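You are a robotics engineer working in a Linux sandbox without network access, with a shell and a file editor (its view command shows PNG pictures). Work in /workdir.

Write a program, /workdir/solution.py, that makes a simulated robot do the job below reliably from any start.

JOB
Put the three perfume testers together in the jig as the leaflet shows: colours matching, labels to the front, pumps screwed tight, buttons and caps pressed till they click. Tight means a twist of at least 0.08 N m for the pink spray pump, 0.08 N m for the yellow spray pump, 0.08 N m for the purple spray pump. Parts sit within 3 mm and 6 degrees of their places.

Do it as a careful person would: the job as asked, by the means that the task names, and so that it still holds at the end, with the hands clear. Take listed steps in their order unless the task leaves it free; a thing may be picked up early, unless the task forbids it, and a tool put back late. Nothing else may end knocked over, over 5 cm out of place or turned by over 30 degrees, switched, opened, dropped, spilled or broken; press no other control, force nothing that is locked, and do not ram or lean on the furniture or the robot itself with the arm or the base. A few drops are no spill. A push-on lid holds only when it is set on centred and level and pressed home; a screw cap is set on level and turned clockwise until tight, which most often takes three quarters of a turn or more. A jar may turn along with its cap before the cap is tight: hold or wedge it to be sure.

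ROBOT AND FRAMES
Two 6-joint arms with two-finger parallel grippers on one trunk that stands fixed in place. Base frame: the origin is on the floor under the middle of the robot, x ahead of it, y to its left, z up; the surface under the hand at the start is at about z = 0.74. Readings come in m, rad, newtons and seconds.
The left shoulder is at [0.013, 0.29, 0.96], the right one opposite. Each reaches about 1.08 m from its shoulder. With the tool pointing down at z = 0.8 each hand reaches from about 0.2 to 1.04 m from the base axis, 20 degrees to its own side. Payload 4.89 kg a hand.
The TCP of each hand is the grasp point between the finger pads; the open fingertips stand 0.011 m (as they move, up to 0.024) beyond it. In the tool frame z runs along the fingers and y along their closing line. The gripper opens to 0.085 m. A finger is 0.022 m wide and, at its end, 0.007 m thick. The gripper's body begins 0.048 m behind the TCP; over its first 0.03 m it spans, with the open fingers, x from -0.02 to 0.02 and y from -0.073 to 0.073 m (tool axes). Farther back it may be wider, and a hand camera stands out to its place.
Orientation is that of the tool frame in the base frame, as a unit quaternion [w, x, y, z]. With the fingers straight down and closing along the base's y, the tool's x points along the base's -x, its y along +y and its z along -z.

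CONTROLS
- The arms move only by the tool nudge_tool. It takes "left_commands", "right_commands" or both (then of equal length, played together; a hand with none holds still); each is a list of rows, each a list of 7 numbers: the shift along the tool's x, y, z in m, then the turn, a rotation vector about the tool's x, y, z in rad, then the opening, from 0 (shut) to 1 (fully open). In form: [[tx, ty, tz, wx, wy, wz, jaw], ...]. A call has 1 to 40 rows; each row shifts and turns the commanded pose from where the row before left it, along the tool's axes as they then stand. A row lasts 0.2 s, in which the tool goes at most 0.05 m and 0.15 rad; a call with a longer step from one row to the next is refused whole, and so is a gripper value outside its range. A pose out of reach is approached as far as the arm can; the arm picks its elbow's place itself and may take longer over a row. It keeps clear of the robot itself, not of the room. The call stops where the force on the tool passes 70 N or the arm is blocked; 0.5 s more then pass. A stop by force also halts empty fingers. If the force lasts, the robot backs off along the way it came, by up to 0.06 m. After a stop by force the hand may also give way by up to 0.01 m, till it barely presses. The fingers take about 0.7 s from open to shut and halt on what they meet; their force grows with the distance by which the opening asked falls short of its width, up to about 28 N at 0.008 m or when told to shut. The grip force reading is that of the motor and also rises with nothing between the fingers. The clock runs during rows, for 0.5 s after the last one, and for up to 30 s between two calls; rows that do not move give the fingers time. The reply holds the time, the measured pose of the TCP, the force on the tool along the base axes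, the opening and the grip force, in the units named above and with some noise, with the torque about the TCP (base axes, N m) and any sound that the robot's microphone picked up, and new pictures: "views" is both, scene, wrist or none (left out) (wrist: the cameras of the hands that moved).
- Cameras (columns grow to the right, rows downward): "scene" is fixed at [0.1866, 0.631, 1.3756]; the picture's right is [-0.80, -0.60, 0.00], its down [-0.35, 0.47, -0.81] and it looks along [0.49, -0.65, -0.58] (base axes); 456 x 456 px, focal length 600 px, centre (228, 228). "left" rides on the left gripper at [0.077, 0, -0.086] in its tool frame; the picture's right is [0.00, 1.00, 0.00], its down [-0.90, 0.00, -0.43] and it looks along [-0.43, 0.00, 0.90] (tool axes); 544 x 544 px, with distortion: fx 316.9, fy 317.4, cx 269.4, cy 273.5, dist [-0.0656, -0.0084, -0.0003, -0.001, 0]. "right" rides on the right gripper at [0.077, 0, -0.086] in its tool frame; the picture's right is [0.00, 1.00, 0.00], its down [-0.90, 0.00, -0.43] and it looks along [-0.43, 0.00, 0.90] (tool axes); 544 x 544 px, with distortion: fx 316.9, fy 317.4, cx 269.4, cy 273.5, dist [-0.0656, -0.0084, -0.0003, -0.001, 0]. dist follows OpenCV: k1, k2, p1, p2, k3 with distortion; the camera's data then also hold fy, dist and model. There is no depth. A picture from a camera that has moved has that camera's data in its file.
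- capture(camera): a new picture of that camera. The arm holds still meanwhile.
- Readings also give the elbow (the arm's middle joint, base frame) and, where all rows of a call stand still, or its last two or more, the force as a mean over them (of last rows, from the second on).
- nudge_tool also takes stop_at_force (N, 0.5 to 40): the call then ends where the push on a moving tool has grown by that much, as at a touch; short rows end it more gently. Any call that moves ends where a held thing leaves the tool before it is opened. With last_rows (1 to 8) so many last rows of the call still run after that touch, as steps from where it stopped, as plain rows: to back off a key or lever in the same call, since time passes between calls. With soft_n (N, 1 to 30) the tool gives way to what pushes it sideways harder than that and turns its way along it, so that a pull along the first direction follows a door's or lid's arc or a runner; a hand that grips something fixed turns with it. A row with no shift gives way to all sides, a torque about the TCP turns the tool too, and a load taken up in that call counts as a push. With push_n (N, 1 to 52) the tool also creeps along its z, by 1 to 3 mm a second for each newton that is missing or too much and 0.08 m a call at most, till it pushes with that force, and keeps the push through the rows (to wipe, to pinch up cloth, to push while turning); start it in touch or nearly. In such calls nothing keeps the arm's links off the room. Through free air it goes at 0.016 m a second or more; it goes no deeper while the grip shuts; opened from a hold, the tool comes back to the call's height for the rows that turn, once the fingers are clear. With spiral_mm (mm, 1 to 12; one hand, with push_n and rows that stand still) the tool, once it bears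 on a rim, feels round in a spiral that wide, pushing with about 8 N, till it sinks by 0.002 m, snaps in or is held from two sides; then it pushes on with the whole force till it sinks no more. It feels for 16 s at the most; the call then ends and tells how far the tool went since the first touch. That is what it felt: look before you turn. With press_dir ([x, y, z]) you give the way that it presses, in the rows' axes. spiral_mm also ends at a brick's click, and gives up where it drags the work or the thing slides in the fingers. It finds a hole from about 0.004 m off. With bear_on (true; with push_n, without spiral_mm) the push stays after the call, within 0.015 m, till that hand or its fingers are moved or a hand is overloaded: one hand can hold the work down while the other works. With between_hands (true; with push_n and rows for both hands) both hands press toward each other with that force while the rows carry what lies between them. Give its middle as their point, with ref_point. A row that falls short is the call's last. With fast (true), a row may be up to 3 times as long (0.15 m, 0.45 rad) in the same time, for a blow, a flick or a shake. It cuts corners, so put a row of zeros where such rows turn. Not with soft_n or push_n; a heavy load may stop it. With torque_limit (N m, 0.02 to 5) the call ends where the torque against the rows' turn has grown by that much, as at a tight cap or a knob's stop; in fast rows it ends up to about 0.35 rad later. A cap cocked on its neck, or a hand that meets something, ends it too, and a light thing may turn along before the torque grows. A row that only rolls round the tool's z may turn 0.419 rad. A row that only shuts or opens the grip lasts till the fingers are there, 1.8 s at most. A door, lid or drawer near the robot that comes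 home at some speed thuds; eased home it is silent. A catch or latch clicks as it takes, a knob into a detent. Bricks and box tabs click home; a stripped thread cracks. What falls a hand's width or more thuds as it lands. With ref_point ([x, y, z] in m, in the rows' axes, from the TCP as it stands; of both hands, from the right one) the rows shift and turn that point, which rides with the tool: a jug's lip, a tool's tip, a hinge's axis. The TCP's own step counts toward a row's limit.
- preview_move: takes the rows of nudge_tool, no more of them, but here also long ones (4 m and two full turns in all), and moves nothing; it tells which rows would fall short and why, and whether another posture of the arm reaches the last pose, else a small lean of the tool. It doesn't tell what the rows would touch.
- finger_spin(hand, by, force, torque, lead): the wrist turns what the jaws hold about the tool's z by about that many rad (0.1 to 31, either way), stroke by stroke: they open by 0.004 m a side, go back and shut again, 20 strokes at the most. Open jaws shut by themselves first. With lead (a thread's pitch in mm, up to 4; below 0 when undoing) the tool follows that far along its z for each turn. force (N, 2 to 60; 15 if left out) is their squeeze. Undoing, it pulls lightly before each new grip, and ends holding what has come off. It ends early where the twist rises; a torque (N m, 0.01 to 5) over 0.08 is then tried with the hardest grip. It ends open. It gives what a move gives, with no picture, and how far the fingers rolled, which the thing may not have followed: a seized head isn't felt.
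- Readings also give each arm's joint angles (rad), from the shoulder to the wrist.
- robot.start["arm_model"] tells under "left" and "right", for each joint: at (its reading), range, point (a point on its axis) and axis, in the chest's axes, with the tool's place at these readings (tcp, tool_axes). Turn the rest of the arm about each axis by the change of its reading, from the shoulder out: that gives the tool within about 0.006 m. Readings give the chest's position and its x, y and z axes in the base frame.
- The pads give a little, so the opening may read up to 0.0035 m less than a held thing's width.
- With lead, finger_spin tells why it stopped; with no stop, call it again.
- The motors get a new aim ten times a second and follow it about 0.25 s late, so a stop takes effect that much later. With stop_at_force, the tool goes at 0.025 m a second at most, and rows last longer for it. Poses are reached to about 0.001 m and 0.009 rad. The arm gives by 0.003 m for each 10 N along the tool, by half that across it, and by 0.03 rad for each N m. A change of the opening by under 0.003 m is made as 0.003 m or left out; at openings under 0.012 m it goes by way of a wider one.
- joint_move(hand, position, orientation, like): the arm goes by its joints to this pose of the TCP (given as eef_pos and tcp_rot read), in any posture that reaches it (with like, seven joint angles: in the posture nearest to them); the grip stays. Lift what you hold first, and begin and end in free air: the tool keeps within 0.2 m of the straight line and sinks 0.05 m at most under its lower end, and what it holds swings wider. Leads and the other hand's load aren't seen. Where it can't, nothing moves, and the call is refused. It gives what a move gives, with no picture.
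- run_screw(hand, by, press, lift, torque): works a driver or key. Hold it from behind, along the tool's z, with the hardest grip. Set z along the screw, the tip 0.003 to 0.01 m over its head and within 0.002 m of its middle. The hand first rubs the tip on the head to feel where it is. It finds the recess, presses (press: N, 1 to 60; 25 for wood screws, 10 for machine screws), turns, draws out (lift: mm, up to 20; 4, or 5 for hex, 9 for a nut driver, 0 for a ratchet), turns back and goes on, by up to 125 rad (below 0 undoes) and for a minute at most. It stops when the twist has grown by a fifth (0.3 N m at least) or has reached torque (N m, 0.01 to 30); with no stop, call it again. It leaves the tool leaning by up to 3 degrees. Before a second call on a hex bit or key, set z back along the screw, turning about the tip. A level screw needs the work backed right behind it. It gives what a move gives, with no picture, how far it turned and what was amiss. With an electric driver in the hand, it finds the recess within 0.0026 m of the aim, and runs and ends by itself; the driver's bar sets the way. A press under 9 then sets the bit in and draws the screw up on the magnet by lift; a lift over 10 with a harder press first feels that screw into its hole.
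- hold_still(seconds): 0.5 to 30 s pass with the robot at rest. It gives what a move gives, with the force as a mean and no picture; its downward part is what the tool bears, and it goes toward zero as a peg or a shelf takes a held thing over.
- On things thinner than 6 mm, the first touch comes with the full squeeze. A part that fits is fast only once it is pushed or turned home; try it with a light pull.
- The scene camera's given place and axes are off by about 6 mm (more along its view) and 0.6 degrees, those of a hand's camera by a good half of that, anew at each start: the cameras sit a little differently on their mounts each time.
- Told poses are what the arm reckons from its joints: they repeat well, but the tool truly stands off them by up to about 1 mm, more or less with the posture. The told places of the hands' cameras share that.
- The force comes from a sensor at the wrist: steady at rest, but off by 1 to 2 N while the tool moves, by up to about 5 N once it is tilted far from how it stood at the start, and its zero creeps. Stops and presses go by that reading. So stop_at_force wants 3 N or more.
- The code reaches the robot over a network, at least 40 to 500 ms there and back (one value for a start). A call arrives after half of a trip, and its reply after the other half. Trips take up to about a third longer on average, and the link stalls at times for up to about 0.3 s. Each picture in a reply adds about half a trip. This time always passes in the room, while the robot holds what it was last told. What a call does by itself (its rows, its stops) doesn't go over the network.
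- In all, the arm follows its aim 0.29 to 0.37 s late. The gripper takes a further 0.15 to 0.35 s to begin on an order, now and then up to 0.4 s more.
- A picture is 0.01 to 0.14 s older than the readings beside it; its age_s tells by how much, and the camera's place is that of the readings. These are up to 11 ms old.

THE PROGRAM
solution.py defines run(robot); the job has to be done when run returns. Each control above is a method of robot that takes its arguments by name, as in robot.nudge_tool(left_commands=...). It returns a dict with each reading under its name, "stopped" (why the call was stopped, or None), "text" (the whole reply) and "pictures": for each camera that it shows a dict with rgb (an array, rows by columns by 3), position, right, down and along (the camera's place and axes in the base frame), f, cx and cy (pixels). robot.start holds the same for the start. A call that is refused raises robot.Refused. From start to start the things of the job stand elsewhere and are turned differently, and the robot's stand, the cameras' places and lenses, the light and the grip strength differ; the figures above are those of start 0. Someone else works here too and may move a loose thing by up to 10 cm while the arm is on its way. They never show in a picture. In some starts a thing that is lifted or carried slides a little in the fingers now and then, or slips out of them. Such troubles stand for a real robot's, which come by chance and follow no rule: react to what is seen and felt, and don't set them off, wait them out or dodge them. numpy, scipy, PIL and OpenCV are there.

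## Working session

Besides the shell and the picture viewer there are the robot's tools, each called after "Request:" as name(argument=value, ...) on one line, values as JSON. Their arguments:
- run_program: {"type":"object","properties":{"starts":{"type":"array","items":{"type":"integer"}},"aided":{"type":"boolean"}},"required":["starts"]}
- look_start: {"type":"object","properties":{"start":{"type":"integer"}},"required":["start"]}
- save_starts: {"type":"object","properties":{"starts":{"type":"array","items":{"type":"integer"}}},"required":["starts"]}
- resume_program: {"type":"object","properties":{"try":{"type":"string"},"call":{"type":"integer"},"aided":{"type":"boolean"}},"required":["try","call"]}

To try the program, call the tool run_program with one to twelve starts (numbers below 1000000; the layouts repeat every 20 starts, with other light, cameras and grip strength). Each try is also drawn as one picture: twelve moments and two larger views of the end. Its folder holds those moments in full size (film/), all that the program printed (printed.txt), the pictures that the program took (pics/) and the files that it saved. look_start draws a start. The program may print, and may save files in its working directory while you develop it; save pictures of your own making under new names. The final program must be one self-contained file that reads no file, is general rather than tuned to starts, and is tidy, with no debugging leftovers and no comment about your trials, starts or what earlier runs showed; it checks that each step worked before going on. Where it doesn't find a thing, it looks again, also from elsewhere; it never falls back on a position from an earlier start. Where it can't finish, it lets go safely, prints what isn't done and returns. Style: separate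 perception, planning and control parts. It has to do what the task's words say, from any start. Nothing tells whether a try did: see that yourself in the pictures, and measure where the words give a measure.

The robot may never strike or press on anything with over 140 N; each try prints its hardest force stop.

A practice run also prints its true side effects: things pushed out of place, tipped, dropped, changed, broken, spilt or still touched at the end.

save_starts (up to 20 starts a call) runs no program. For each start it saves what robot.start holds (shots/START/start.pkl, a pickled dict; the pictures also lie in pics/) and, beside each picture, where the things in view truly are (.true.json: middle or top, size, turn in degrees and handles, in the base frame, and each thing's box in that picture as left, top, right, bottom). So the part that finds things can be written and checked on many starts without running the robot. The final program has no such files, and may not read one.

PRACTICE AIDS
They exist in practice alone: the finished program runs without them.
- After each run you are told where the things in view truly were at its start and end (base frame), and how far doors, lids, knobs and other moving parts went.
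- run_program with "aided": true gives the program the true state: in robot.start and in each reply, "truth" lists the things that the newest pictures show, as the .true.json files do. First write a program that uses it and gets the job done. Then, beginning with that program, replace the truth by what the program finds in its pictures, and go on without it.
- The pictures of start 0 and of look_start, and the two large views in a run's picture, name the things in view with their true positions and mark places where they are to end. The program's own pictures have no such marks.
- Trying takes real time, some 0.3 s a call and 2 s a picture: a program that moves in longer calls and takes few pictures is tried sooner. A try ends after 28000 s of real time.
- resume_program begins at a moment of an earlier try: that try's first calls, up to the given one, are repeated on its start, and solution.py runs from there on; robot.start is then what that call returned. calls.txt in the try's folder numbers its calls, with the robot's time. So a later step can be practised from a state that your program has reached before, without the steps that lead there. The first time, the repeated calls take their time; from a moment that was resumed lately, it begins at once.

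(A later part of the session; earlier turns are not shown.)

```bash
cd /workdir && cat src/24_find*
```

```text
# ---------------------------------------------------------------------------
# Perception: finding the things
# ---------------------------------------------------------------------------

def find_fixture(pictures, fixture):
    """The pose of a fixture, by its ground plan with bare table around it, or None."""
    cell, plan = 0.005, fixture.solids[0]
    grid = np.stack(np.mgrid[0.3:1.3:cell, -0.65:0.65:cell], -1)
    own, views, bare = np.zeros((3,) + grid.shape[:2], np.float32)
    points = np.dstack([grid, np.full(own.shape, TABLE + fixture.plan_height)])
    for picture in pictures:
        rgb, clear = picture.sample(picture.project(points))
        own += clear * likeness(fixture.colour, rgb)
        views += clear
        bare = np.maximum(bare, clear * likeness("table", rgb))
    own = own / np.maximum(views, 1) - bare
    span = int(np.hypot(plan.half_x, plan.half_y) / cell) + 5
    offsets = np.stack(np.mgrid[-span:span + 1, -span:span + 1], -1) * cell
    best, pose = -np.inf, None
    for yaw in np.radians(np.arange(-88, 90, 4)):
        outside = (abs(offsets @ turn(yaw * Z)[:2, :2]) - (plan.half_x, plan.half_y)).max(-1)
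        inner, ring = outside < 0, (outside > 0) & (outside < 0.02)
        score = (cv2.filter2D(own, -1, inner / inner.sum(), borderType=cv2.BORDER_CONSTANT)
                 + cv2.filter2D(bare, -1, ring / ring.sum(), borderType=cv2.BORDER_CONSTANT))
        if score.max() > best:
            best, pose = score.max(), upright(*grid.reshape(-1, 2)[score.argmax()], TABLE, yaw)
    pose = fit(pictures, fixture.pieces, fixture.colour, pose, reaches=(14, 8, 5, 3))
    _, met = agreement(pictures, fixture.pieces, fixture.colour, pose, within=3)
    return pose if best > 1.0 and met > 0.4 else None


def blobs(picture, part, world):
    """The middles and areas, in pixels, of patches of a part's colour that aren't other things."""
    mask = ((likeness(part.colour, picture.rgb) > 0.5) * picture.clear).astype(np.uint8)
    for solid, pose in world.look_alikes(part):
        cv2.fillConvexPoly(mask, picture.silhouette(pose(solid.corners())), 0)
    mask = cv2.morphologyEx(mask, cv2.MORPH_OPEN, np.ones((4, 4)))
    mask = cv2.morphologyEx(mask, cv2.MORPH_CLOSE, np.ones((3, 3)))
    _, _, stats, middles = cv2.connectedComponentsWithStats(mask)
    return zip(middles[1:], stats[1:, cv2.CC_STAT_AREA])


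def ways_to_rest(kind, upset):
    """Poses, at the base's axis, in which a part may be found; more of them if it may be upset."""
    yaws, level = np.arange(12) * np.pi / 6, TABLE + (BLOCK_HEIGHT if kind is PUMP else 0.0)
    ways = [upright(0, 0, level, yaw) for yaw in yaws[:3 if kind is BOTTLE else 1]]
    if upset or kind is CAP:
        ways += [Pose((support + kind.width / 2) * Z, turn(yaw * Z) @ turn(np.pi / 2 * Y))
                 for yaw in yaws[:6 if kind in (BUTTON, CAP) else 12] for support in {TABLE, level}]
    return ways


def in_view(pictures, point, part, world):
    """The pictures in which neither the gripper nor another thing hides a point of a part."""
    sights = np.linspace(point, np.reshape([picture.eye.p for picture in pictures], (-1, 3)), 80)
    free = world.distance(sights, without=(part,)).min(0) > 0
    return [picture for picture, is_free in zip(pictures, free)
            if is_free and picture.sample(picture.project(point[None]))[1][0]]


def has_colour(pictures, part, pose):
    """Whether what is at a pose has the part's colour rather than another tester's."""
    samples = [picture.sample(picture.project(pose(part.kind.swatch))) for picture in pictures]
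    rgb = np.concatenate([rgb[clear] for rgb, clear in samples])
    others = tuple(colour for colour in COLOURS if colour != part.colour)
    return (likeness(part.tones, rgb).sum() > 0.18 * len(rgb)
            and likeness(part.colour, rgb).sum() >= likeness(others, rgb).sum())


def guesses(picture, part, world, upset):
    """Rough poses at which a part would account for a patch of its colour."""
    for pixel, area in blobs(picture, part, world):
        for way, rest in enumerate(ways_to_rest(part.kind, upset)):
            pose = rest.moved(picture.at_height(pixel, part.middle(rest)[2]) - part.middle(rest))
            expected = cv2.contourArea(picture.silhouette(pose(part.kind.pieces[0].vertices)))
            if 0.3 < area / (expected + 1) < 2.2 and world.has_room(part, pose):
                yield way, pose


def find_part(pictures, part, world, upset=True):
    """The pose at which the pictures best show such a part lying loose, or None."""
    best, found, tried = 0.0, None, []
    for picture in pictures:
        for way, pose in guesses(picture, part, world, upset):
            middle, pieces = part.middle(pose), part.kind.shown(pose)
            if any(w == way and norm(m - middle) < 0.005 for w, m in tried):
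                continue
            views = in_view(pictures, middle, part, world)
            if picture not in views:
                continue
            tried.append((way, middle))
            pose = fit([picture], pieces, part.tones, pose, reaches=(9, 5, 3), pivot=middle)
            if agreement([picture], pieces, part.tones, pose)[1] < 0.4:
                continue
            pose = fit(views, pieces, part.tones, pose, reaches=(4, 3, 2), pivot=middle)
            seen, met = agreement(views, pieces, part.tones, pose)
            score = (met + agreement(views, pieces, part.tones, pose, within=0.7)[1]) * seen / (seen + 0.1)
            if (score > best and met > 0.45 and seen > 0.5
                    and world.has_room(part, pose) and has_colour(views, part, pose)):
                best, found = score, pose
    return found


def face_views(pictures, world, part, points, normal, least):
    """The colours at points of a flat face, and how squarely it is seen, by picture."""
    middle = points.mean(0)
    for picture in in_view(pictures, middle, part, world):
        sight = picture.eye.p - middle
        squareness = sight @ normal / norm(sight)
        rgb, clear = picture.sample(picture.project(points))
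        if squareness > least and clear.mean() > 0.8:
            yield rgb[clear], squareness / norm(sight)


def label_signs(pictures, world, part):
    """For each side of a bottle, from 1 for a label to -1 for none; 0 if it isn't seen."""
    patch = np.stack(np.mgrid[-0.02:-0.02:1j, -0.01:0.01:9j, 0.024:0.036:7j], -1).reshape(-1, 3)
    signs = []
    for quarter in range(4):
        side = Pose(part.pose.p, part.pose.R @ turn(quarter * np.pi / 2 * Z))
        total, weights = 0.0, 0.5
        for rgb, weight in face_views(pictures, world, part, side(patch), -side.R[:, 0], 0.35):
            liquid = np.maximum(likeness(part.colour, rgb), likeness("wood", rgb))
            total += weight * (likeness("white", rgb) - liquid).mean()
            weights += weight
        signs.append(total / weights)
    return np.array(signs)


def turned_to_label(pose, signs):
    """A bottle's pose with its label on the -x side, or None if the signs leave doubt."""
    best, second = np.sort(signs)[:-3:-1]
    if second < 0.15 and best > 0.35 or second < -0.35 and best > -0.15:
        return Pose(pose.p, pose.R @ turn(signs.argmax() * np.pi / 2 * Z))
    return None


def end_relief(pictures, world, part, pose):
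    """How unevenly lit the end at a part's origin looks, as a hollow does; None if unseen."""
    points = np.concatenate([circle(share * part.kind.width, 0.0, 16) for share in (0.05, 0.2, 0.3, 0.42)])
    views = list(face_views(pictures, world, part, pose(points), -pose.axis, 0.42))
    if not views:
        return None
    rgb, _ = max(views, key=lambda view: view[1])
    return np.subtract(*np.percentile(np.log(rgb.mean(-1)), (88, 12)))


def end_over_end(part, pose):
    """The pose of a cap or button that fills the same space the other way round."""
    return Pose(pose(part.kind.height * Z), pose.R @ turn(np.pi * X))


def track(pictures, part, pose, reaches=(8, 5, 3, 2)):
    """A resting part's pose, fitted from near it, or None if the pictures don't show it there."""
    pieces = part.kind.shown(pose)
    pose = fit(pictures, pieces, part.tones, pose, reaches=reaches, pivot=part.middle(pose))
    seen, met = agreement(pictures, pieces, part.tones, pose, within=2, lenient=True)
    return pose if seen > 0.15 and met > 0.45 and has_colour(pictures, part, pose) else None


def moved_to(pictures, part, world):
    """The new pose of a loose part that the pictures show away from its place, or None."""
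    views = in_view(pictures, part.middle(), part, world)
    if not views or track(views, part, part.pose):
        return None
    pose = find_part(pictures, part, world)
    return pose if pose and 0.01 < norm(part.middle(pose) - part.middle()) < 0.13 else None


def as_gripped(picture, part, hold):
    """A part's pose in the tool's frame once the fingers have shut, which may drag it along."""
    pose = picture.tool @ hold
    freedom = motions([0.001 * picture.tool.R[:, 1], 0.002 * pose.axis])
    pose = fit([picture], part.kind.shown(pose), part.tones, pose, freedom, (6, 3, 2))
    return picture.tool.inverse() @ pose


def in_hand(picture, part, hold):
    """A held part's pose in the tool's frame, and whether it has slid or swung on the pads."""
    pose, (x, y, z) = picture.tool @ hold, picture.tool.R.T
    pieces, pads = part.kind.shown(pose), pose(part.kind.grip * Z)

    def score(candidate):
        seen, met = agreement([picture], pieces, part.tones, candidate, within=1.5, lenient=True)
        return met * seen / (seen + 0.05)

    steady = fit([picture], pieces, part.tones, pose, motions([0.001 * y], [0.01 * pose.axis]), (3, 2))
    sliding = motions([0.0015 * x, 0.001 * y, 0.004 * z], [0.1 * y])
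    starts = [steady.moved(shift * z) for shift in (0.0, -0.004, 0.004)]
    starts += [steady.turned_about(pads, swing * y) for swing in 0.15 * np.r_[-4:0, 1:5]]
    moved = max((fit([picture], pieces, part.tones, start, sliding, (6, 3, 2), pads) for start in starts),
                key=score)
    slid = score(moved) > 0.45 and score(steady) < 0.57 * score(moved)
    return picture.tool.inverse() @ (moved if slid else steady), slid


def seat_seen(picture, part, world):
    """Where a part has to go: between where the jig puts it and where its base is seen."""
    seat = world.seat(part)
    if part.kind is BOTTLE:
        return seat
    base = world.part(KINDS[KINDS.index(part.kind) - 1], part.tester)
    seen = track([picture], base, base.pose, (5, 3, 2))
    if seen is None or norm((seen.p - seat.p)[:2]) > 0.004:
        return seat
    return seat.moved((seen.p - seat.p) * (X + Y) / 2)
```

```bash
cd /workdir && cat src/30_plan* src/40_control*
```

```text
# ---------------------------------------------------------------------------
# Planning
# ---------------------------------------------------------------------------

SIDE = {"left": 1.0, "right": -1.0}
ARM_BASE = np.array([0.06, 0.42, 0.96])  # the left arm's; the right one's is opposite
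UPPER_ARM, FOREARM, WRIST_ASIDE, WRIST_LINK, HAND_LENGTH = 0.425, 0.392, 0.134, 0.1, 0.242
MAX_STRETCH, MAX_ROLL, MAX_LEAN = 0.803, 2.95, 1.05
CAMERA_MOUNT = np.array([0.077, 0.0, -0.086])
PARKED_ARM = Solid(1.0, 1.6, 0.32, 0.15)  # the room that it takes up, about this middle:
PARKED_MIDDLE = {hand: np.array([0.21, 0.53 * SIDE[hand], 0.0]) for hand in HANDS}
OTHER = {"left": "right", "right": "left"}
PAD = 0.022  # a finger's width
OPEN = 0.085
RELEASE = 0.012  # how much wider than a part the fingers open to let it go
HOVER = 0.05  # height over a grasp from which the part is looked at
SIGHTING = 0.055  # height over the first touch from which the tester is looked at
CARRY = 0.073  # height over the table that clears a loose part wherever it stands
YAWS = np.arange(-12, 12) * np.pi / 12
PITCHES = (0.0, -0.22, 0.22, -0.44, 0.44, 0.6, 0.7, 0.79, 0.88, 0.97)


def bearing(hand, wrist):
    """The heading of the plane in which the arm bends to put its wrist there."""
    offset = wrist - ARM_BASE * (1, SIDE[hand], 1)
    return heading(offset) + np.arcsin(np.clip(SIDE[hand] * WRIST_ASIDE / norm(offset[..., :2]), -1, 1))


def unwound(hand, stances):
    """The same stances, with their yaws within the wrist's one turn."""
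    stances = np.array(stances, float)
    wrist = stances[..., :3] - HAND_LENGTH * tool_axes(stances[..., 3], stances[..., 4])[..., 2]
    plane = bearing(hand, wrist)
    stances[..., 3] = plane + wrap(stances[..., 3] - plane)
    return stances


def posture(hand, stances):
    """Whether the arm reaches the stances, how far it stretches, and points of its links."""
    axes = tool_axes(stances[..., 3], stances[..., 4])
    wrist = stances[..., :3] - HAND_LENGTH * axes[..., 2]
    plane = bearing(hand, wrist)
    normal = np.stack([-np.sin(plane), np.cos(plane), 0 * plane], -1)
    link = np.cross(axes[..., 2], normal)
    link /= norm(link)[..., None]
    roll = np.arctan2((axes[..., 1] * -link).sum(-1), (axes[..., 0] * -link).sum(-1))
    roll += 2 * np.pi * np.round((stances[..., 3] - plane - roll) / (2 * np.pi))
    joint = wrist - WRIST_LINK * link
    span = joint + SIDE[hand] * WRIST_ASIDE * normal - ARM_BASE * (1, SIDE[hand], 1)
    stretch = norm(span)[..., None]
    near = (FOREARM ** 2 - UPPER_ARM ** 2 + stretch ** 2) / (2 * stretch)
    bend = np.sqrt(np.maximum(FOREARM ** 2 - near ** 2, 0))
    forearm = (bend * np.cross(span, normal) - near * span) / stretch
    forearm_end = joint + SIDE[hand] * 0.127 * normal
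    points = [wrist, joint, forearm_end] + [forearm_end + share * forearm for share in (0.25, 0.5)]
    reached = (stretch[..., 0] < MAX_STRETCH) & (stretch[..., 0] > 0.22) & (abs(roll) < MAX_ROLL)
    return reached, stretch[..., 0], np.stack(points, -2)


def hand_spheres(gap):
    """Rows of x, y, z and radius in the tool frame: the fingertips', and all the others."""
    tip, face = finger_reach(gap), gap / 2
    tips, rest = [], [(0, 0, -0.1, 0.05), (0, 0, -0.16, 0.068), (0.083, 0, -0.098, 0.036)]
    for side in (-1, 1):
        tips += [(x, side * (face + 0.004), tip - back, 0.0045)
                 for x in (-0.007, 0, 0.007) for back in (0.004, 0.013, 0.024)]
        rest += [(0, side * (face + 0.007), tip - 0.028, 0.009),
                 (0, side * (face + 0.012), tip - 0.046, 0.013),
                 (0, side * (face + 0.026), tip - 0.056, 0.012),
                 (0, side * 0.05, -0.075, 0.026)]
    return np.array(tips), np.array(rest)


def taps(kind, count, phase):
    """Errors of aim to try, the least first: rows of ahead, aside and turn."""
    k = np.arange(count)
    radius, angle = 0.8 * kind.play * np.sqrt(k + np.sign(k)), phase + 2.4 * (k - 1)
    return np.c_[1.25 * radius * np.cos(angle), 0.8 * radius * np.sin(angle),
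                 0.015 * np.sin(1.7 * k) * ramp(k, 2, 8)]


def cheapest_first(options):
    """Those of the pairs of a cost and an option that can be had, in order."""
    return sorted((pair for pair in options if np.isfinite(pair[0])), key=lambda pair: pair[0])


def can_go_on(part, pose):
    """Whether a part may go to its tester from a pose; a bottle's label is read upright."""
    return pose.stands or pose.lies and part.kind is not BOTTLE


@dataclass
class Grasp:
    hand: str
    stance: np.ndarray
    opening: float
    direct: bool = True  # the part needn't be set down on its way


class Planner:
    """Chooses grasps, looks and routes that the arms reach and that touch nothing."""

    def __init__(self, world):
        self.world = world
        self.tried = []  # parts with grasps of them; another attempt is better made another way

    def clearance(self, hand, stances, gap, without=(), load=None, floor=0.0):
        """The least free space round the arm and its load; -1 where it doesn't reach."""
        reached, _, links = posture(hand, stances)
        tips, rest = hand_spheres(gap)
        carried = np.zeros((0, 4)) if load is None else np.c_[load, np.zeros(len(load))]
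        spheres = np.r_[tips, rest, carried]
        axes = tool_axes(stances[..., 3], stances[..., 4])
        points = np.concatenate(
            [stances[..., None, :3] + spheres[:, :3] @ np.swapaxes(axes, -1, -2), links], -2)
        radii = np.r_[spheres[:, 3], np.full(links.shape[-2], 0.075)]
        free = np.full(reached.shape, -1.0)
        points = points[reached]
        over_table = (points[..., 2] - TABLE - floor - radii)[..., len(tips):]
        nearest = np.minimum(self.world.distance(points, without),
                             PARKED_ARM.distance(points - PARKED_MIDDLE[OTHER[hand]]))
        free[reached] = np.minimum((nearest - radii).min(-1), over_table.min(-1) + 0.003)
        return free

    def effort(self, hand, stances, gap, without, rise):
        """The cost of coming straight down to stances; infinite where that can't be done."""
        column = np.stack([raised(stances, share * rise) for share in (0.0, 0.25, 0.5, 1.0)])
        free = self.clearance(hand, column, gap, without).min(0)
        stretch = posture(hand, stances)[1]
        roll = abs(stances[..., 3] - bearing(hand, stances[..., :3]))
        lean = abs(stances[..., 4])
        cost = (2 * ramp(free, 0.014, 0.002) + ramp(stretch, 0.75, MAX_STRETCH) + 0.08 * roll
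                + ramp(roll, 2.6, MAX_ROLL) + 0.4 * ramp(lean, 0.1, 0.2) + 1.5 * lean ** 2)
        return np.where((free > 0.002) & (lean < MAX_LEAN), cost, np.inf)

    def routes(self, hand, start, goal, gap, without=(), load=None):
        """Rows of stances that lead up, across and down from start to goal, the best first."""
        levels = (0.0, 0.84, 0.87, 0.9, 0.93, 0.96, 1.0, 1.06)
        paths = []
        for first in sorted({max(start[2], level) for level in levels}):
            for last in sorted({max(goal[2], level) for level in levels}):
                a, b = raised(start, first - start[2]), raised(goal, last - goal[2])
                inward = (a + b) / 2
                inward[[0, 2]] = min(inward[0], 0.6), max(first, last)
                paths += [np.array([start, a, b, goal]), np.array([start, a, inward, b, goal])]
        paths.sort(key=lambda path: norm(np.diff(path[:, :3], axis=0)).sum() + 0.01 * len(path))
        for margin, floor in ((0.022, CARRY), (0.022, 0.0), (0.008, 0.0)):
            for path in paths:
                across = np.concatenate([np.linspace(a, b, 20) for a, b in zip(path[1:-2], path[2:-1])])
                if self.clearance(hand, across, gap, without, load, floor).min() > margin:
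                    yield path[1:]

    @staticmethod
    def side_stances(part, pose, yaw, pitch):
        """Stances that put the pads' ends, or their leading corners, deep round a part."""
        kind = part.kind
        corner = PAD / 2 * np.clip(pitch / 0.7, -1, 1)
        along, depth = np.full(np.shape(pitch), kind.grip), kind.depth
        if pose.lies:  # when it is stood up, the pads' other corners mustn't reach far below it
            along, depth = np.maximum(along, 2 * abs(corner) * np.cos(pitch) - 0.003), 0.012
        grip = pose(along[..., None] * Z)
        dip = (PAD / 2 - abs(corner)) * abs(np.sin(pitch))
        depth = np.minimum(depth, grip[..., 2] - kind.support(pose) - 0.0025 - dip)
        axes = tool_axes(yaw, pitch)
        pad_end = finger_reach(kind.width) * axes[..., 2] - corner[..., None] * axes[..., 0]
        return np.concatenate([grip - depth[..., None] * Z - pad_end, np.stack([yaw, pitch], -1)], -1)

    @staticmethod
    def end_stances(part, pose, yaw, pitch):
        """Stances that put the pads on the ends of a lying part, above its stem or neck."""
        kind = part.kind
        aside = 0.006 * np.sign(pitch)  # the fingers keep off what they lean away from
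        dip = (PAD / 2 + abs(aside)) * abs(np.sin(pitch))
        stem = kind.solids[1].radius + 0.002 if kind.solids[1:] else -0.005
        above = np.maximum(stem, dip + 0.0025 - kind.width / 2)
        axes = tool_axes(yaw, pitch)
        pad_end = finger_reach(kind.height) * axes[..., 2] + aside[..., None] * axes[..., 0]
        grip = pose(kind.height / 2 * Z) + above[..., None] * Z
        return np.concatenate([grip - pad_end, np.stack([yaw, pitch], -1)], -1)

    def grasps(self, part, pose):
        """Sets of stances that take a part, by hold and by yaw, each with its span and a cost."""
        kind = part.kind
        if pose.stands and kind is not BOTTLE or not pose.stands and not pose.lies:
            yield self.side_stances(part, pose, *np.meshgrid(YAWS, PITCHES)), kind.width, 0.0
            return
        yaws = heading(pose.axis) + YAWS[::12] if pose.lies else pose.yaw + YAWS[::6]
        yield self.side_stances(part, pose, *np.meshgrid(yaws, PITCHES)).reshape(-1, 1, 5), kind.width, 0.0
        if pose.lies:
            stances = self.end_stances(part, pose, *np.meshgrid(yaws + np.pi / 2, PITCHES[:5]))
            yield stances.reshape(-1, 1, 5), kind.height, 4.0

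    @staticmethod
    def stances_for(hand, hold, place, yaws, pitch):
        """Stances that put a held part's origin at a place."""
        yaws = np.atleast_1d(yaws)
        tcp = place - tool_axes(yaws, pitch) @ hold.p
        return unwound(hand, np.c_[tcp, yaws, np.full(len(yaws), wrap(pitch))])

    def seatings(self, hand, part, hold, seat, yaws):
        """Stances that put a held part at a seat; a bottle's label leaves only one."""
        if part.kind is BOTTLE:
            yaws = seat.yaw + heading(hold.R[1]) - np.pi / 2
        return self.stances_for(hand, hold, seat.p, yaws, pitch_for(hold.axis))

    def fitting(self, hand, part, hold):
        """The cost and stance of the best way to put a held part on its tester."""
        if by_ends(hold):
            return np.inf, None
        stances = self.seatings(hand, part, hold, self.world.seat(part), YAWS)
        tester = [p for p in self.world.parts if p is part or (p.fitted and p.tester == part.tester)]
        cost = self.effort(hand, stances, part.kind.width + RELEASE, tester, part.kind.entry + SIGHTING)
        return cost.min(), stances[cost.argmin()]

    @staticmethod
    def standing_up(hand, part, hold):
        """What it costs to stand a held part up somewhere on the table."""
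        lean = abs(pitch_for(hold.axis))
        return (4 + lean if lean < MAX_LEAN and not by_ends(hold) else np.inf), None

    def dislike(self, part, hand, stances):
        """What speaks against grasps: the other hand's side, and earlier attempts like them."""
        cost = ramp(SIDE[hand] * stances[..., 1], 0.15, -0.15)
        for other, grasp in self.tried:
            if other is part and grasp.hand == hand:
                apart = stances - grasp.stance
                cost += (norm(apart[..., 3:]) < 0.4) * (0.7 + (norm(apart[..., :3]) < 0.03))
        return cost

    def pickings(self, part, pose):
        """The best grasp for each way to hold a part, with its cost, the cheapest first."""
        on_block = part.kind.support(pose) > TABLE + BLOCK_HEIGHT / 2
        without, options = (part, BLOCK) if on_block else (part,), []
        for (stances, span, extra), hand in product(self.grasps(part, pose), HANDS):
            stances, openings = unwound(hand, stances), span + np.array([0.02, 0.009])
            costs = np.stack([self.effort(hand, stances, opening, without, HOVER) + narrow
                              for narrow, opening in enumerate(openings)], -1)
            for alike, cost in zip(stances, costs + extra + self.dislike(part, hand, stances)[..., None]):
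                yaw, narrow = np.unravel_index(cost.argmin(), cost.shape)
                options.append((cost.min(), Grasp(hand, alike[yaw], openings[narrow])))
        return cheapest_first(options)

    def best_grasp(self, part, pose, onward, limit=np.inf):
        """The cost and grasp of the cheapest way to pick a part up and go onward with it."""
        best = None
        for cost, grasp in self.pickings(part, pose):
            if cost >= limit:
                break
            cost += onward(grasp.hand, part, tool_pose(grasp.stance).inverse() @ pose)[0]
            if cost < limit:
                limit, best = cost, grasp
        return limit, best

    def rests(self, hand, part, hold):
        """Costs and stances of setting a held part down: the best for each way up and yaw."""
        kind, near, span, options = part.kind, part.pose.p, part.kind.span(hold), []
        spots = np.stack(np.mgrid[0.46:0.8:0.06, -0.36:0.43:0.06, TABLE:TABLE:1j], -1).reshape(-1, 3)
        room = self.world.distance(spots + 0.015 * Z, (part,))
        costs = norm(spots - near) + norm(spots - (0.6, 0.2 * SIDE[hand], TABLE)) + ramp(room, 0.11, 0.05)
        spots = spots[np.argsort(costs)[:6]]
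        lying, pitch = spots + kind.width / 2 * Z, pitch_for(hold.axis)
        if by_ends(hold):  # each way is places for its origin, the tool's pitch, and what that costs
            ways = [(lying, pitch_for(hold.R @ part.pose.R[2]), 2.0)]
        else:
            ways = [(spots, pitch, 0.0)] if kind is not PUMP else []
            if kind is PUMP and part.pose.stands:  # it stands only in the hole that it came from
                ways.append(([near], pitch, 0.0))
            if kind is not BOTTLE or part.pose.lies:
                ways += [(lying, pitch + lean, 2.0) for lean in (-np.pi / 2, np.pi / 2)]
            if kind in (BUTTON, CAP):
                ways.append((spots + kind.height * Z, pitch + np.pi, 3.0))
        for places, pitch, extra in ways:
            stances = np.stack([self.stances_for(hand, hold, p, YAWS[::2], pitch) for p in places], 1)
            tips = finger_reach(span) * np.cos(pitch) + PAD / 2 * abs(np.sin(pitch))
            stances[..., 2] = np.maximum(stances[..., 2], TABLE + 0.002 + tips)
            costs = self.effort(hand, stances, span + RELEASE, (part,), HOVER)
            pointing_away = tool_axes(stances[..., 3], pitch)[..., 0, :] @ hold.axis  # eases the next grasp
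            costs += extra - pointing_away + norm(stances[..., :3] - near)
            options += [(cost.min(), alike[cost.argmin()]) for alike, cost in zip(stances, costs)]
        return cheapest_first(options)

    def way_station(self, hand, part, hold):
        """The cost and stance of setting a held part down, if possible where it can go on from."""
        rests = self.rests(hand, part, hold)
        for cost, stance in rests[:12]:
            pose = tool_pose(stance) @ hold
            onward, grasp = self.best_grasp(part, pose, self.fitting if can_go_on(part, pose) else self.standing_up)
            if grasp:
                return cost + onward, stance
        return (rests[0][0] + 15, rests[0][1]) if rests else (np.inf, None)

    def grasp(self, part):
        """A grasp that takes a part to its tester, or else to a better place on the table."""
        cost, direct = np.inf, None
        if can_go_on(part, part.pose):
            cost, direct = self.best_grasp(part, part.pose, self.fitting)
        _, detour = self.best_grasp(part, part.pose, self.way_station, cost - 2)
        return replace(detour, direct=False) if detour else direct

    def adjusted(self, grasp, part):
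        """The stance of the same grasp, on the part as it has now been seen."""
        yaw, pitch = grasp.stance[3:]
        if part.pose.lies or part.kind is BOTTLE:
            yaw += wrap((heading(part.pose.axis) if part.pose.lies else part.pose.yaw) - yaw, np.pi / 2)
        hold = tool_pose(grasp.stance).inverse() @ part.pose
        return (self.end_stances if by_ends(hold) else self.side_stances)(part, part.pose, yaw, pitch)

    def look(self, point, side, slant, hands=HANDS):
        """A hand and stance whose camera sees a point from a side, at a slant from upright."""
        options = np.array([(side + turned, distance, 2 * abs(turned) + 5 * distance)
                            for turned in (0, -0.3, 0.3, -0.6, 0.6) for distance in (0.24, 0.29, 0.35)])
        sides, distance, cost = options.T
        eyes = point + distance[:, None] * np.c_[
            np.sin(slant) * np.cos(sides), np.sin(slant) * np.sin(sides), np.full(len(sides), np.cos(slant))]
        tcp = eyes - tool_axes(sides + np.pi, 0.0) @ CAMERA_MOUNT
        best = (np.inf, None)
        for hand in hands:
            stances = unwound(hand, np.c_[tcp, sides + np.pi, 0 * sides])
            total = np.where(self.clearance(hand, stances, OPEN) > 0.025,
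                             cost + 2 * ramp(SIDE[hand] * point[1], 0.1, -0.2), np.inf)
            if total.min() < best[0]:
                best = (total.min(), (hand, stances[total.argmin()]))
        return best[1]


# ---------------------------------------------------------------------------
# Control
# ---------------------------------------------------------------------------

SAFE_HEIGHT = 1.04  # the fingers clear the leaflet
PARKED = {hand: np.array([0.45, 0.48 * SIDE[hand], SAFE_HEIGHT, 0.0, 0.0]) for hand in HANDS}
SQUEEZE = 0.01  # an opening this far short of a part's width gives the full grip


class Setback(Exception):
    """A step did not work out; it may be tried again."""


class Arm:
    """Moves one arm by stances, and takes the pictures of its camera."""

    def __init__(self, robot, hand):
        self.robot, self.hand, self.camera = robot, hand, Camera()
        self.reply = robot.start
        self.opening = self.gap
        self.clicked = False
        self.aim = self.stance = None
        self._take_measured()

    @property
    def gap(self):
        return self.reply[f"{self.hand}_finger_gap"]

    @property
    def tool(self):
        axes = Rotation.from_quat(np.roll(self.reply[f"{self.hand}_tcp_rot"], -1)).as_matrix()
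        return Pose(np.array(self.reply[f"{self.hand}_eef_pos"]), axes)

    def _take_measured(self):
        """Goes on from the measured pose, after the arm has left the commanded one."""
        self.aim = self.tool
        axes = self.aim.R
        self.stance = unwound(self.hand, np.r_[
            self.aim.p, heading(axes[:, 1]) - np.pi / 2, np.arctan2(axes[2, 0], -axes[2, 2])])

    def _poses(self, path, step, swing):
        """Poses along a path of stances, no farther apart than a step and a swing."""
        stances, poses = np.vstack([self.stance, path]), []
        for start, goal in zip(stances, stances[1:]):
            count = np.ceil(max(norm((goal - start)[:3]) / step, norm((goal - start)[3:]) / swing))
            poses += map(tool_pose, np.linspace(start, goal, int(count) + 1)[1:])
        return poses

    def _rows(self, poses):
        steps = [last.inverse() @ pose for last, pose in zip([self.aim] + poses, poses)]
        return [[*step.p.tolist(), *turn_vector(step.R).tolist(), min(float(self.opening) / OPEN, 1.0)]
                for step in steps]

    def _send(self, rows, **options):
        for first in range(0, len(rows), 40):
            self.reply = self.robot.nudge_tool(**{f"{self.hand}_commands": rows[first:first + 40]}, **options)
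            self.clicked |= any(sound in str(self.reply.get("heard")) for sound in ("snap", "click"))
            if self.reply["stopped"]:
                self._take_measured()
                return False
        return True

    def can_follow(self, path):
        rows = self._rows(self._poses(path, 0.1, 0.4) or [self.aim])
        return "fall short" not in self.robot.preview_move(**{f"{self.hand}_commands": rows})["text"]

    def move(self, path, step=0.035, rest=1, **options):
        """Goes through stances, then rests for some rows; False if it didn't get there."""
        poses, self.stance = self._poses(path, step, 0.12), np.atleast_2d(path)[-1]
        poses += [tool_pose(self.stance)] * max(rest, not poses)
        rows, self.aim = self._rows(poses), poses[-1]
        if not self._send(rows, **options):
            return False
        miss = self.tool.p - self.aim.p
        twist = turn_vector(self.tool.R @ self.aim.R.T)
        if norm(miss) > 0.012 or norm(twist) > 0.06:
            self._take_measured()
            return False
        self.aim = self.aim.moved((0.9 if norm(miss) > 0.0015 else 0.4) * miss, 0.4 * twist)
        return True

    def go(self, path, **options):
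        if not self.move(path, **options):
            raise Setback(self.reply["stopped"] or f"the {self.hand} arm fell short")

    def rise(self, height, rest=1):
        self.go(raised(self.stance, height), step=0.015, rest=rest)

    def settle(self, stance, within):
        """Goes to a stance and corrects until the TCP is that close to it sideways."""
        for _ in range(7):
            self.go(stance)
            if norm((self.tool.p - stance[:3])[:2]) < within:
                break

    def press(self, stance, force):
        """Creeps toward a stance until something pushes back; True if something did."""
        return not self.move(stance, step=0.02, rest=0, stop_at_force=force)

    def set_opening(self, opening):
        self.opening = opening
        self._send(self._rows([self.aim]))

    def spin(self, angle, **options):
        """Turns what is between the fingers; gives how far they rolled, and if it came tight."""
        self.reply = self.robot.finger_spin(hand=self.hand, by=angle, **options)
        self.opening = self.gap
        self._take_measured()
        return abs(self.reply.get("fingers rolled", 0.0)), "torque" in str(self.reply["stopped"])

    def look(self):
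        shot = self.robot.capture(camera=self.hand)["pictures"][self.hand]
        self.camera.learn_mount(self.tool, shot)
        return Picture(shot, self.camera, self.gap)


class Hands:
    """Both arms, of which one at a time is out over the table, and what that one holds."""

    def __init__(self, robot, planner):
        self.planner = planner
        self.arms = {hand: Arm(robot, hand) for hand in HANDS}
        self.arm = self.arms["right"]
        self.held = self.hold = None  # a part, and its pose in the tool's frame

    def raise_both(self):
        for arm in self.arms.values():
            arm.go(raised(arm.stance, max(SAFE_HEIGHT - arm.stance[2], 0)))

    def park(self):
        self.travel(PARKED[self.arm.hand], OPEN)

    def use(self, hand):
        if self.arm.hand != hand:
            self.park()
            self.arm = self.arms[hand]
        return self.arm

    def try_travel(self, goal, opening=None):
        """Goes to a stance by a free route, with what the hand holds; False if there is none."""
        arm, without, load, rest = self.arm, (), None, 2
        if self.held:
            without = (self.held,)
            load = self.hold(np.concatenate([solid.corners() for solid in self.held.kind.solids]))
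        routes = self.planner.routes(arm.hand, arm.stance, goal, max(arm.gap, opening or 0), without, load)
        path = next(filter(arm.can_follow, islice(routes, 30)), None)
        if path is None:
            return False
        if opening is not None and abs(opening - arm.opening) > 0.001:
            if path[0][2] > arm.stance[2]:
                arm.go(path[0], rest=0)
            arm.opening, rest = opening, 3
        arm.go(path, rest=rest)
        return True

    def travel(self, goal, opening=None):
        if not self.try_travel(goal, opening):
            raise Setback(f"there is no free way for the {self.arm.hand} arm")

    def grip(self, part):
        """Shuts the fingers on a part that is between them; False if they didn't meet it."""
        arm, kind, opening = self.arm, part.kind, self.arm.opening
        span = kind.span(arm.tool.inverse() @ part.pose)
        arm.set_opening(span - SQUEEZE)
        if abs(arm.gap - span) > 0.003:
            arm.set_opening(opening)
            return False
        hold = arm.tool.inverse() @ part.pose
        hold = hold.moved(-hold((kind.height / 2 if by_ends(hold) else kind.grip) * Z)[1] * Y)
        self.held, self.hold = part, as_gripped(arm.look(), part, hold)
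        return True

    def check_grip(self):
        """Makes sure that the fingers are still kept apart by what they took."""
        felt = "left the tool" in str(self.arm.reply["stopped"])
        if self.held and (felt or self.arm.gap < self.held.kind.span(self.hold) - SQUEEZE / 2):
            self.held.lose(self.arm.tool @ self.hold)
            self.held = None
            raise Setback("it slipped from the fingers")

    def release(self, pose):
        self.check_grip()
        self.arm.set_opening(self.held.kind.span(self.hold) + RELEASE)
        self.held.pose, self.held = pose, None
```

```bash
cd /workdir && cat src/45_scout*
```

```text
# ---------------------------------------------------------------------------
# Looking about
# ---------------------------------------------------------------------------

SURVEY = {"left": [(0.56, 0.1), (0.8, 0.14), (0.82, 0.42), (0.55, 0.4)],
          "right": [(0.56, -0.1), (0.8, -0.14), (0.8, -0.34), (0.55, -0.34)]}
SURVEY_SHIFTS = ((0.0, 0.0, 0.0), (-0.15, -0.03, 0.0), (-0.05, 0.04, 2.0))  # ahead, outward, yaw
HOLLOW = 0.33  # an end with more relief than this is open
JIG_VIEWS = ((0.02, 0.08, 0.13, 0.0), (0.02, -0.08, 0.13, 0.0), (0.0, 0.0, 0.14, 1.4),  # x, y, z, roll
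             (0.0, 0.0, 0.16, 2.7), (0.0, 0.0, 0.16, -2.7), (0.0, 0.0, 0.14, -1.4))


class Scout:
    """Takes the hands' cameras to where they see the things, and keeps the world true."""

    def __init__(self, world, planner, hands):
        self.world, self.planner, self.hands = world, planner, hands
        self.pictures = []  # the latest ones, for as long as nothing has moved

    def look_from(self, hand, stance):
        """A picture from a stance, or None if the hand has no way there."""
        arm = self.hands.use(hand)
        if not self.hands.try_travel(stance, OPEN):
            return None
        self.pictures = self.pictures[-11:] + [arm.look()]
        return self.pictures[-1]

    def look_at(self, point, side, slant):
        """A picture of a point from a side, or None if no camera gets there."""
        view = self.planner.look(point, side, slant)
        return view and self.look_from(*view)

    def survey(self, shift):
        """Pictures of the whole table from above."""
        self.pictures = []
        for hand in HANDS:
            ahead, aside, yaw = np.multiply(shift, (1, SIDE[hand], SIDE[hand]))
            for x, y in SURVEY[hand]:
                self.look_from(hand, np.array([x + ahead, y + aside, SAFE_HEIGHT, yaw, 0.0]))

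    def take_stock(self):
        """Finds the fixtures, the true seats of the cameras, and the parts that show."""
        fixtures = self.world.fixtures
        for shift in SURVEY_SHIFTS:
            self.survey(shift)
            for fixture in (JIG, BLOCK, LEAFLET):
                pose = fixtures.get(fixture) or find_fixture(self.pictures, fixture)
                if pose:
                    fixtures[fixture] = pose
            if len(fixtures) == 3:
                break
        else:
            raise Setback("the jig, the pump block and the leaflet were not all found")
        survey = list(self.pictures)
        first, second = (self.calibrate_camera(hand, survey) for hand in reversed(HANDS))
        fixtures[JIG] = upright(*(first.p + second.p) / 2, (first.yaw + second.yaw) / 2)
        fixtures[BLOCK] = fit(survey, BLOCK.pieces, BLOCK.colour, fixtures[BLOCK])
        self.pictures = survey
        self.find_missing()
        note("survey", self.world)
        for bottle in self.world.parts:
            if bottle.kind is BOTTLE and bottle.pose:
                self.read_label(bottle)

    def calibrate_camera(self, hand, survey):
        """Finds a camera's true seat from pictures of the jig; gives the jig's pose by them."""
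        camera, jig = self.hands.arms[hand].camera, self.world.fixtures[JIG]
        pictures = [picture for picture in survey if picture.camera is camera]
        for *offset, roll in JIG_VIEWS:
            place = jig(np.array(offset))
            stance = np.r_[place, roll and bearing(hand, place) + roll, 0.0]
            if self.planner.clearance(hand, stance[None], OPEN)[0] > 0.025 and self.look_from(hand, stance):
                pictures.append(self.pictures[-1])
        jig = calibrate(camera, pictures, jig)
        if agreement(pictures, JIG.pieces, JIG.colour, jig)[1] < 0.6:
            raise Setback(f"the {hand} camera's pictures of the jig don't agree")
        camera.calibrated = True
        for picture in pictures:
            picture.refresh()
        return jig

    def find_missing(self):
        """Looks in the latest pictures for the parts whose places aren't known."""
        for part in self.world.parts:
            if part.pose is None:
                part.pose = find_part(self.pictures, part, self.world, part.disturbed)

    def look_round(self, part):
        """Looks closely from three sides at the place where a part was last known to be."""
        self.pictures, place = [], np.r_[part.lost_at[:2], TABLE + 0.08]
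        for side in (np.pi, np.pi / 2, -np.pi / 2):
            if not self.look_at(place, side, 0.25):
                self.look_at(place, np.pi - np.sin(side), 0.7)
        self.notice_moves(self.pictures)
        self.find_missing()
        seat = self.world.seat(part)
        if part.pose is None and norm((part.lost_at - seat.p)[:2]) < 0.03:
            part.pose = track(self.pictures, part, seat)
        note("refound", part, part.pose)

    def locate(self, part):
        """Looks for a part where it went astray, then all over the table, then where it shows."""
        if part.disturbed:
            if part.pose:
                part.lose()
            self.look_round(part)
        for shift in SURVEY_SHIFTS:
            if part.pose is None:
                self.survey(shift)
                self.notice_moves(self.pictures)
                self.find_missing()
        if part.pose and part.disturbed and norm((part.middle() - part.lost_at)[:2]) > 0.05:
            part.lose()
            self.look_round(part)
        if part.pose is None:
            raise Setback("it was not found")

    def notice_moves(self, pictures, but=None):
        """Takes note of loose parts that are seen away from their places; True if any are."""
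        moved = False
        for part in self.world.parts:
            if part.pose and not part.fitted and part is not but:
                pose = moved_to(pictures, part, self.world)
                if pose:
                    note("moved", part, pose)
                    part.lose()
                    part.pose, moved = pose, True
        return moved

    def follow(self, part, pictures, within):
        """A part's pose in new pictures; it has to be about where it was."""
        pose = track(pictures, part, part.pose)
        if pose is None or norm(part.middle(pose) - part.middle()) > within:
            part.lose()
            raise Setback("it is not where it was")
        return pose

    def look_again(self, part, side, slant):
        picture = self.look_at(part.middle(), side, slant)
        if picture:
            self.follow(part, [picture], 0.006)

    def read_label(self, bottle):
        """Turns a bottle's pose to its label, if that shows; gives the signs of its sides."""
        signs = label_signs(self.pictures, self.world, bottle)
        pose = turned_to_label(bottle.pose, signs)
        bottle.pose, bottle.oriented = pose or bottle.pose, bool(pose)
        return signs

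    def find_label(self, bottle):
        """Looks at a bottle's sides, the least known first, until it is seen which has the label."""
        sides, tried = bottle.pose.yaw + np.pi + np.arange(4) * np.pi / 2, np.zeros(4)
        while True:
            signs = self.read_label(bottle)
            note("label", bottle, signs, bottle.oriented)
            if bottle.oriented:
                return
            if tried.all():
                bottle.lose()
                raise Setback("its label was not seen")
            quarter = (3 * abs(signs) + 0.3 * np.cos(sides) + 10 * tried).argmin()
            tried[quarter] = 1
            self.look_again(bottle, sides[quarter], 0.75)

    def find_open_end(self, part):
        """Looks at the ends of a cap or button, and turns its pose to suit."""
        sides = heading(part.pose.axis) + np.array([0, np.pi]) if part.pose.lies else [np.pi]
        for side in sides:
            self.look_again(part, side, 0.8 if part.pose.lies else 0.25)
        ways = (part.pose, end_over_end(part, part.pose))
        relief = [end_relief(self.pictures[-len(sides):], self.world, part, pose) for pose in ways]
        note("relief", part, relief)
        part.pose = ways[np.argmax([HOLLOW if value is None else value for value in relief])]
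        part.oriented = True

    def orient(self, part):
        """Finds out what a part's outline doesn't tell: where its label is, or which end is open."""
        if part.kind is BOTTLE and not part.oriented and part.pose.stands:
            self.find_label(part)
        if part.kind in (BUTTON, CAP) and not part.oriented and (part.pose.lies or part.disturbed):
            self.find_open_end(part)

    def confirm(self, part):
        """Makes sure that a part has stayed on its tester, a bottle with its label to the front."""
        seat = self.world.seat(part)
        self.pictures = [self.hands.arm.look()]
        note("done", part, self.pictures[0])
        for side in (np.pi, 2.0, -2.0):
            pose = track(self.pictures[-1:], part, seat)
            if pose and norm(pose.p - seat.p) < 0.004:
                break
            self.look_at(part.middle(), side, 0.5)
        else:
            self.survey(SURVEY_SHIFTS[0])
            elsewhere = find_part(self.pictures, part, self.world)
            if elsewhere:
                part.lose(elsewhere)
                raise Setback("it did not stay on its tester")
        if part.kind is BOTTLE:
            self.look_at(part.middle(), seat.yaw + np.pi, 0.75)
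            note("front", part, label_signs(self.pictures[-1:], self.world, part))
            if label_signs(self.pictures[-1:], self.world, part)[0] < 0:
                part.oriented = False
                raise Setback("its label is not to the front")
```

```bash
cd /workdir && cat src/50_job*
```

```text
# ---------------------------------------------------------------------------
# The job
# ---------------------------------------------------------------------------

TIGHT = 0.13  # N m; the job asks for 0.08
THREAD = 9.0  # a pump that is tight after less of a turn than this has jammed
TOUCH, GUIDE = 5, 14  # N: to feel a contact, and to slide down a lead-in
ATTEMPTS = 10


class Job:
    def __init__(self, robot):
        self.world = World()
        self.planner = Planner(self.world)
        self.hands = Hands(robot, self.planner)
        self.scout = Scout(self.world, self.planner, self.hands)

    def pick(self, part, grasp):
        """Homes in on a part by the hand's camera, grips it and lifts it."""
        arm = self.hands.use(grasp.hand)
        self.hands.travel(raised(grasp.stance, HOVER), grasp.opening)
        self.scout.pictures = []
        for within in (0.008, 0.002):
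            above = arm.look()
            part.pose = self.scout.follow(part, [above], within)
            note("hover", part, part.pose, above)
            stance = self.planner.adjusted(grasp, part)
            arm.settle(raised(stance, HOVER), 0.0008)
        if self.scout.notice_moves([above], but=part):
            raise Setback("another part has been moved")
        if arm.press(stance, 6):
            part.lose()
            raise Setback("the fingers met something")
        arm.settle(stance, 0.001)
        between = arm.look()
        self.scout.follow(part, [between], 0.003)
        part.pose = self.scout.follow(part, [above, between], 0.003)
        note("last", part, part.pose, between)
        if not self.hands.grip(part):
            part.lose()
            raise Setback("the fingers did not close on it")
        note("shut", part, self.hands.hold)
        arm.rise(max(HOVER, 0.02 - part.kind.lowest), rest=2)
        self.check_hold()

    def check_hold(self):
        """Looks at the held part; gives the picture, and whether the part has slid."""
        hands = self.hands
        hands.check_grip()
        picture = hands.arm.look()
        note("was", hands.held, hands.hold, picture)
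        hands.hold, slid = in_hand(picture, hands.held, hands.hold)
        note("held", hands.held, hands.hold, slid, picture)
        return picture, slid

    def carry(self, choose, height):
        """Brings the held part over a stance chosen to suit its hold; gives that and a picture."""
        hands = self.hands
        for _ in range(4):
            cost, stance = choose(hands.arm.hand, hands.held, hands.hold)
            if not np.isfinite(cost):
                raise Setback("it can't be placed as it is held")
            hands.travel(raised(stance, height))
            picture, slid = self.check_hold()
            if not slid:
                return stance, picture
        raise Setback("it doesn't stay put in the fingers")

    def let_go(self, stance):
        """Lowers the held part toward a stance until it touches, and leaves it there."""
        hands, arm, part = self.hands, self.hands.arm, self.hands.held
        arm.press(stance, 3)
        hands.release(arm.tool @ hands.hold)
        part.lose()
        arm.rise(HOVER)

    def set_down(self):
        """Puts the held part where it can be picked up again."""
        height = max(0.03, 0.015 - self.hands.held.kind.lowest)
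        stance, _ = self.carry(self.planner.way_station, height)
        self.hands.arm.settle(raised(stance, height), 0.0006)
        self.let_go(raised(stance, -0.001))

    def lower(self, stance, force):
        """Lowers the held part until it meets a force; gives its height over the stance."""
        arm = self.hands.arm
        arm.press(raised(stance, -0.012), force)
        self.hands.check_grip()
        note("touch" if force == TOUCH else "push", self.hands.held, arm.tool.p[2] - stance[2], arm.clicked)
        return arm.tool.p[2] - stance[2]

    def click(self, stance):
        """Presses the held part home, if it is of a kind that clicks; False if it didn't."""
        arm, push = self.hands.arm, self.hands.held.kind.push
        for force in (push, 1.5 * push):
            if push and not arm.clicked:
                self.lower(stance, force)
        return arm.clicked or not push

    def feel_in(self, seat, errors):
        """Taps the held part on its seat with some errors of aim in turn; True if it goes in."""
        hands, arm, kind = self.hands, self.hands.arm, self.hands.held.kind
        yaw = arm.stance[3]
        for number, (ahead, aside, twist) in enumerate(errors):
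            aim = seat.moved(turn(yaw * Z) @ (ahead, aside, 0.0), twist * Z)
            stance = self.planner.seatings(arm.hand, hands.held, hands.hold, aim, yaw)[0]
            if number == 0:
                arm.settle(raised(stance, kind.entry + 0.005), 0.0005)
            else:
                clear = max(arm.stance[2] - stance[2], kind.lead_in + 0.002, kind.inside) + 0.004
                arm.go([raised(arm.stance, stance[2] + clear - arm.stance[2]), raised(stance, clear)])
            height = self.lower(stance, TOUCH)
            if height <= kind.inside or arm.clicked:
                return self.click(stance)
            if height < kind.lead_in:  # if this push fails, it may have swung the part
                return self.lower(stance, GUIDE) <= kind.inside and self.click(stance)
        return False

    def insert(self, part):
        """Puts the held part on its tester, with a look at both before each round of taps."""
        self.hands.arm.clicked = False
        for phase, count in enumerate((5, 5, 9, 14, 28)):
            _, picture = self.carry(self.planner.fitting, part.kind.entry + SIGHTING)
            seat = seat_seen(picture, part, self.world)
            note("sight", part, seat.p - self.world.seat(part).p)
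            if self.feel_in(seat, taps(part.kind, count, phase)):
                return self.hands.release(seat)
        raise Setback("it would not go in")

    def screw(self, pump):
        """Turns a pump that sits on its bottle's neck until it is tight."""
        arm, loose = self.hands.arm, pump.pose.moved(0.004 * Z)
        stance = self.planner.side_stances(pump, loose, arm.stance[3], np.array(0.0))
        if abs(arm.stance[4]) > 0.1:
            arm.go([raised(arm.stance, 0.025), raised(stance, 0.025)], step=0.015)
        arm.settle(stance, 0.0008)
        turned, undone = 0.0, False
        for _ in range(5):
            rolled, tight = arm.spin(20, force=20, torque=TIGHT, lead=2)
            note("spin", pump, rolled, tight)
            turned += rolled
            if tight and (turned > THREAD or undone):
                return
            if tight:
                arm.spin(-turned - 1, force=40, lead=-2)
                turned, undone = 0.0, True
        raise Setback("it did not come tight")

    def assemble(self, part):
        """One attempt to take a part to its tester, or at least to a better place."""
        self.scout.locate(part)
        self.scout.orient(part)
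        grasp = self.planner.grasp(part)
        if grasp is None:
            part.lose()
            raise Setback("no grasp reaches it")
        note("grasp", part, grasp.hand, grasp.stance, grasp.opening, grasp.direct)
        self.planner.tried.append((part, grasp))
        self.pick(part, grasp)
        if not grasp.direct:
            return self.set_down()
        self.insert(part)
        if part.kind is PUMP:
            self.screw(part)
        self.hands.arm.rise(0.06, rest=2)
        self.scout.confirm(part)
        part.fitted = True

    def empty_hand(self):
        """After a setback: puts down what is still held; if need be, right where the hand is."""
        hands = self.hands
        for way in (self.set_down, self.set_down, lambda: self.let_go(raised(hands.arm.stance, -0.3))):
            try:
                hands.check_grip()
                if hands.held:
                    way()
            except Setback as setback:
                print(f"  {setback}")

    def fit_part(self, part):
        for _ in range(ATTEMPTS):
            try:
                self.assemble(part)
            except Setback as setback:
                print(f"{part}: {setback}")
                self.empty_hand()
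            if part.fitted:
                return
        raise Setback(f"the {part} could not be fitted")

    def run(self):
        try:
            self.hands.raise_both()
            self.scout.take_stock()
            for part in self.world.parts:
                self.fit_part(part)
        except Setback as setback:
            print(f"Stopping: {setback}")
        try:
            self.hands.park()
        except Setback as setback:
            print(f"The hand is not parked: {setback}")
        undone = [str(part) for part in self.world.parts if not part.fitted]
        print("Not done: " + ", ".join(undone) if undone else "All three testers are together.")


def run(robot):
    Job(robot).run()
```

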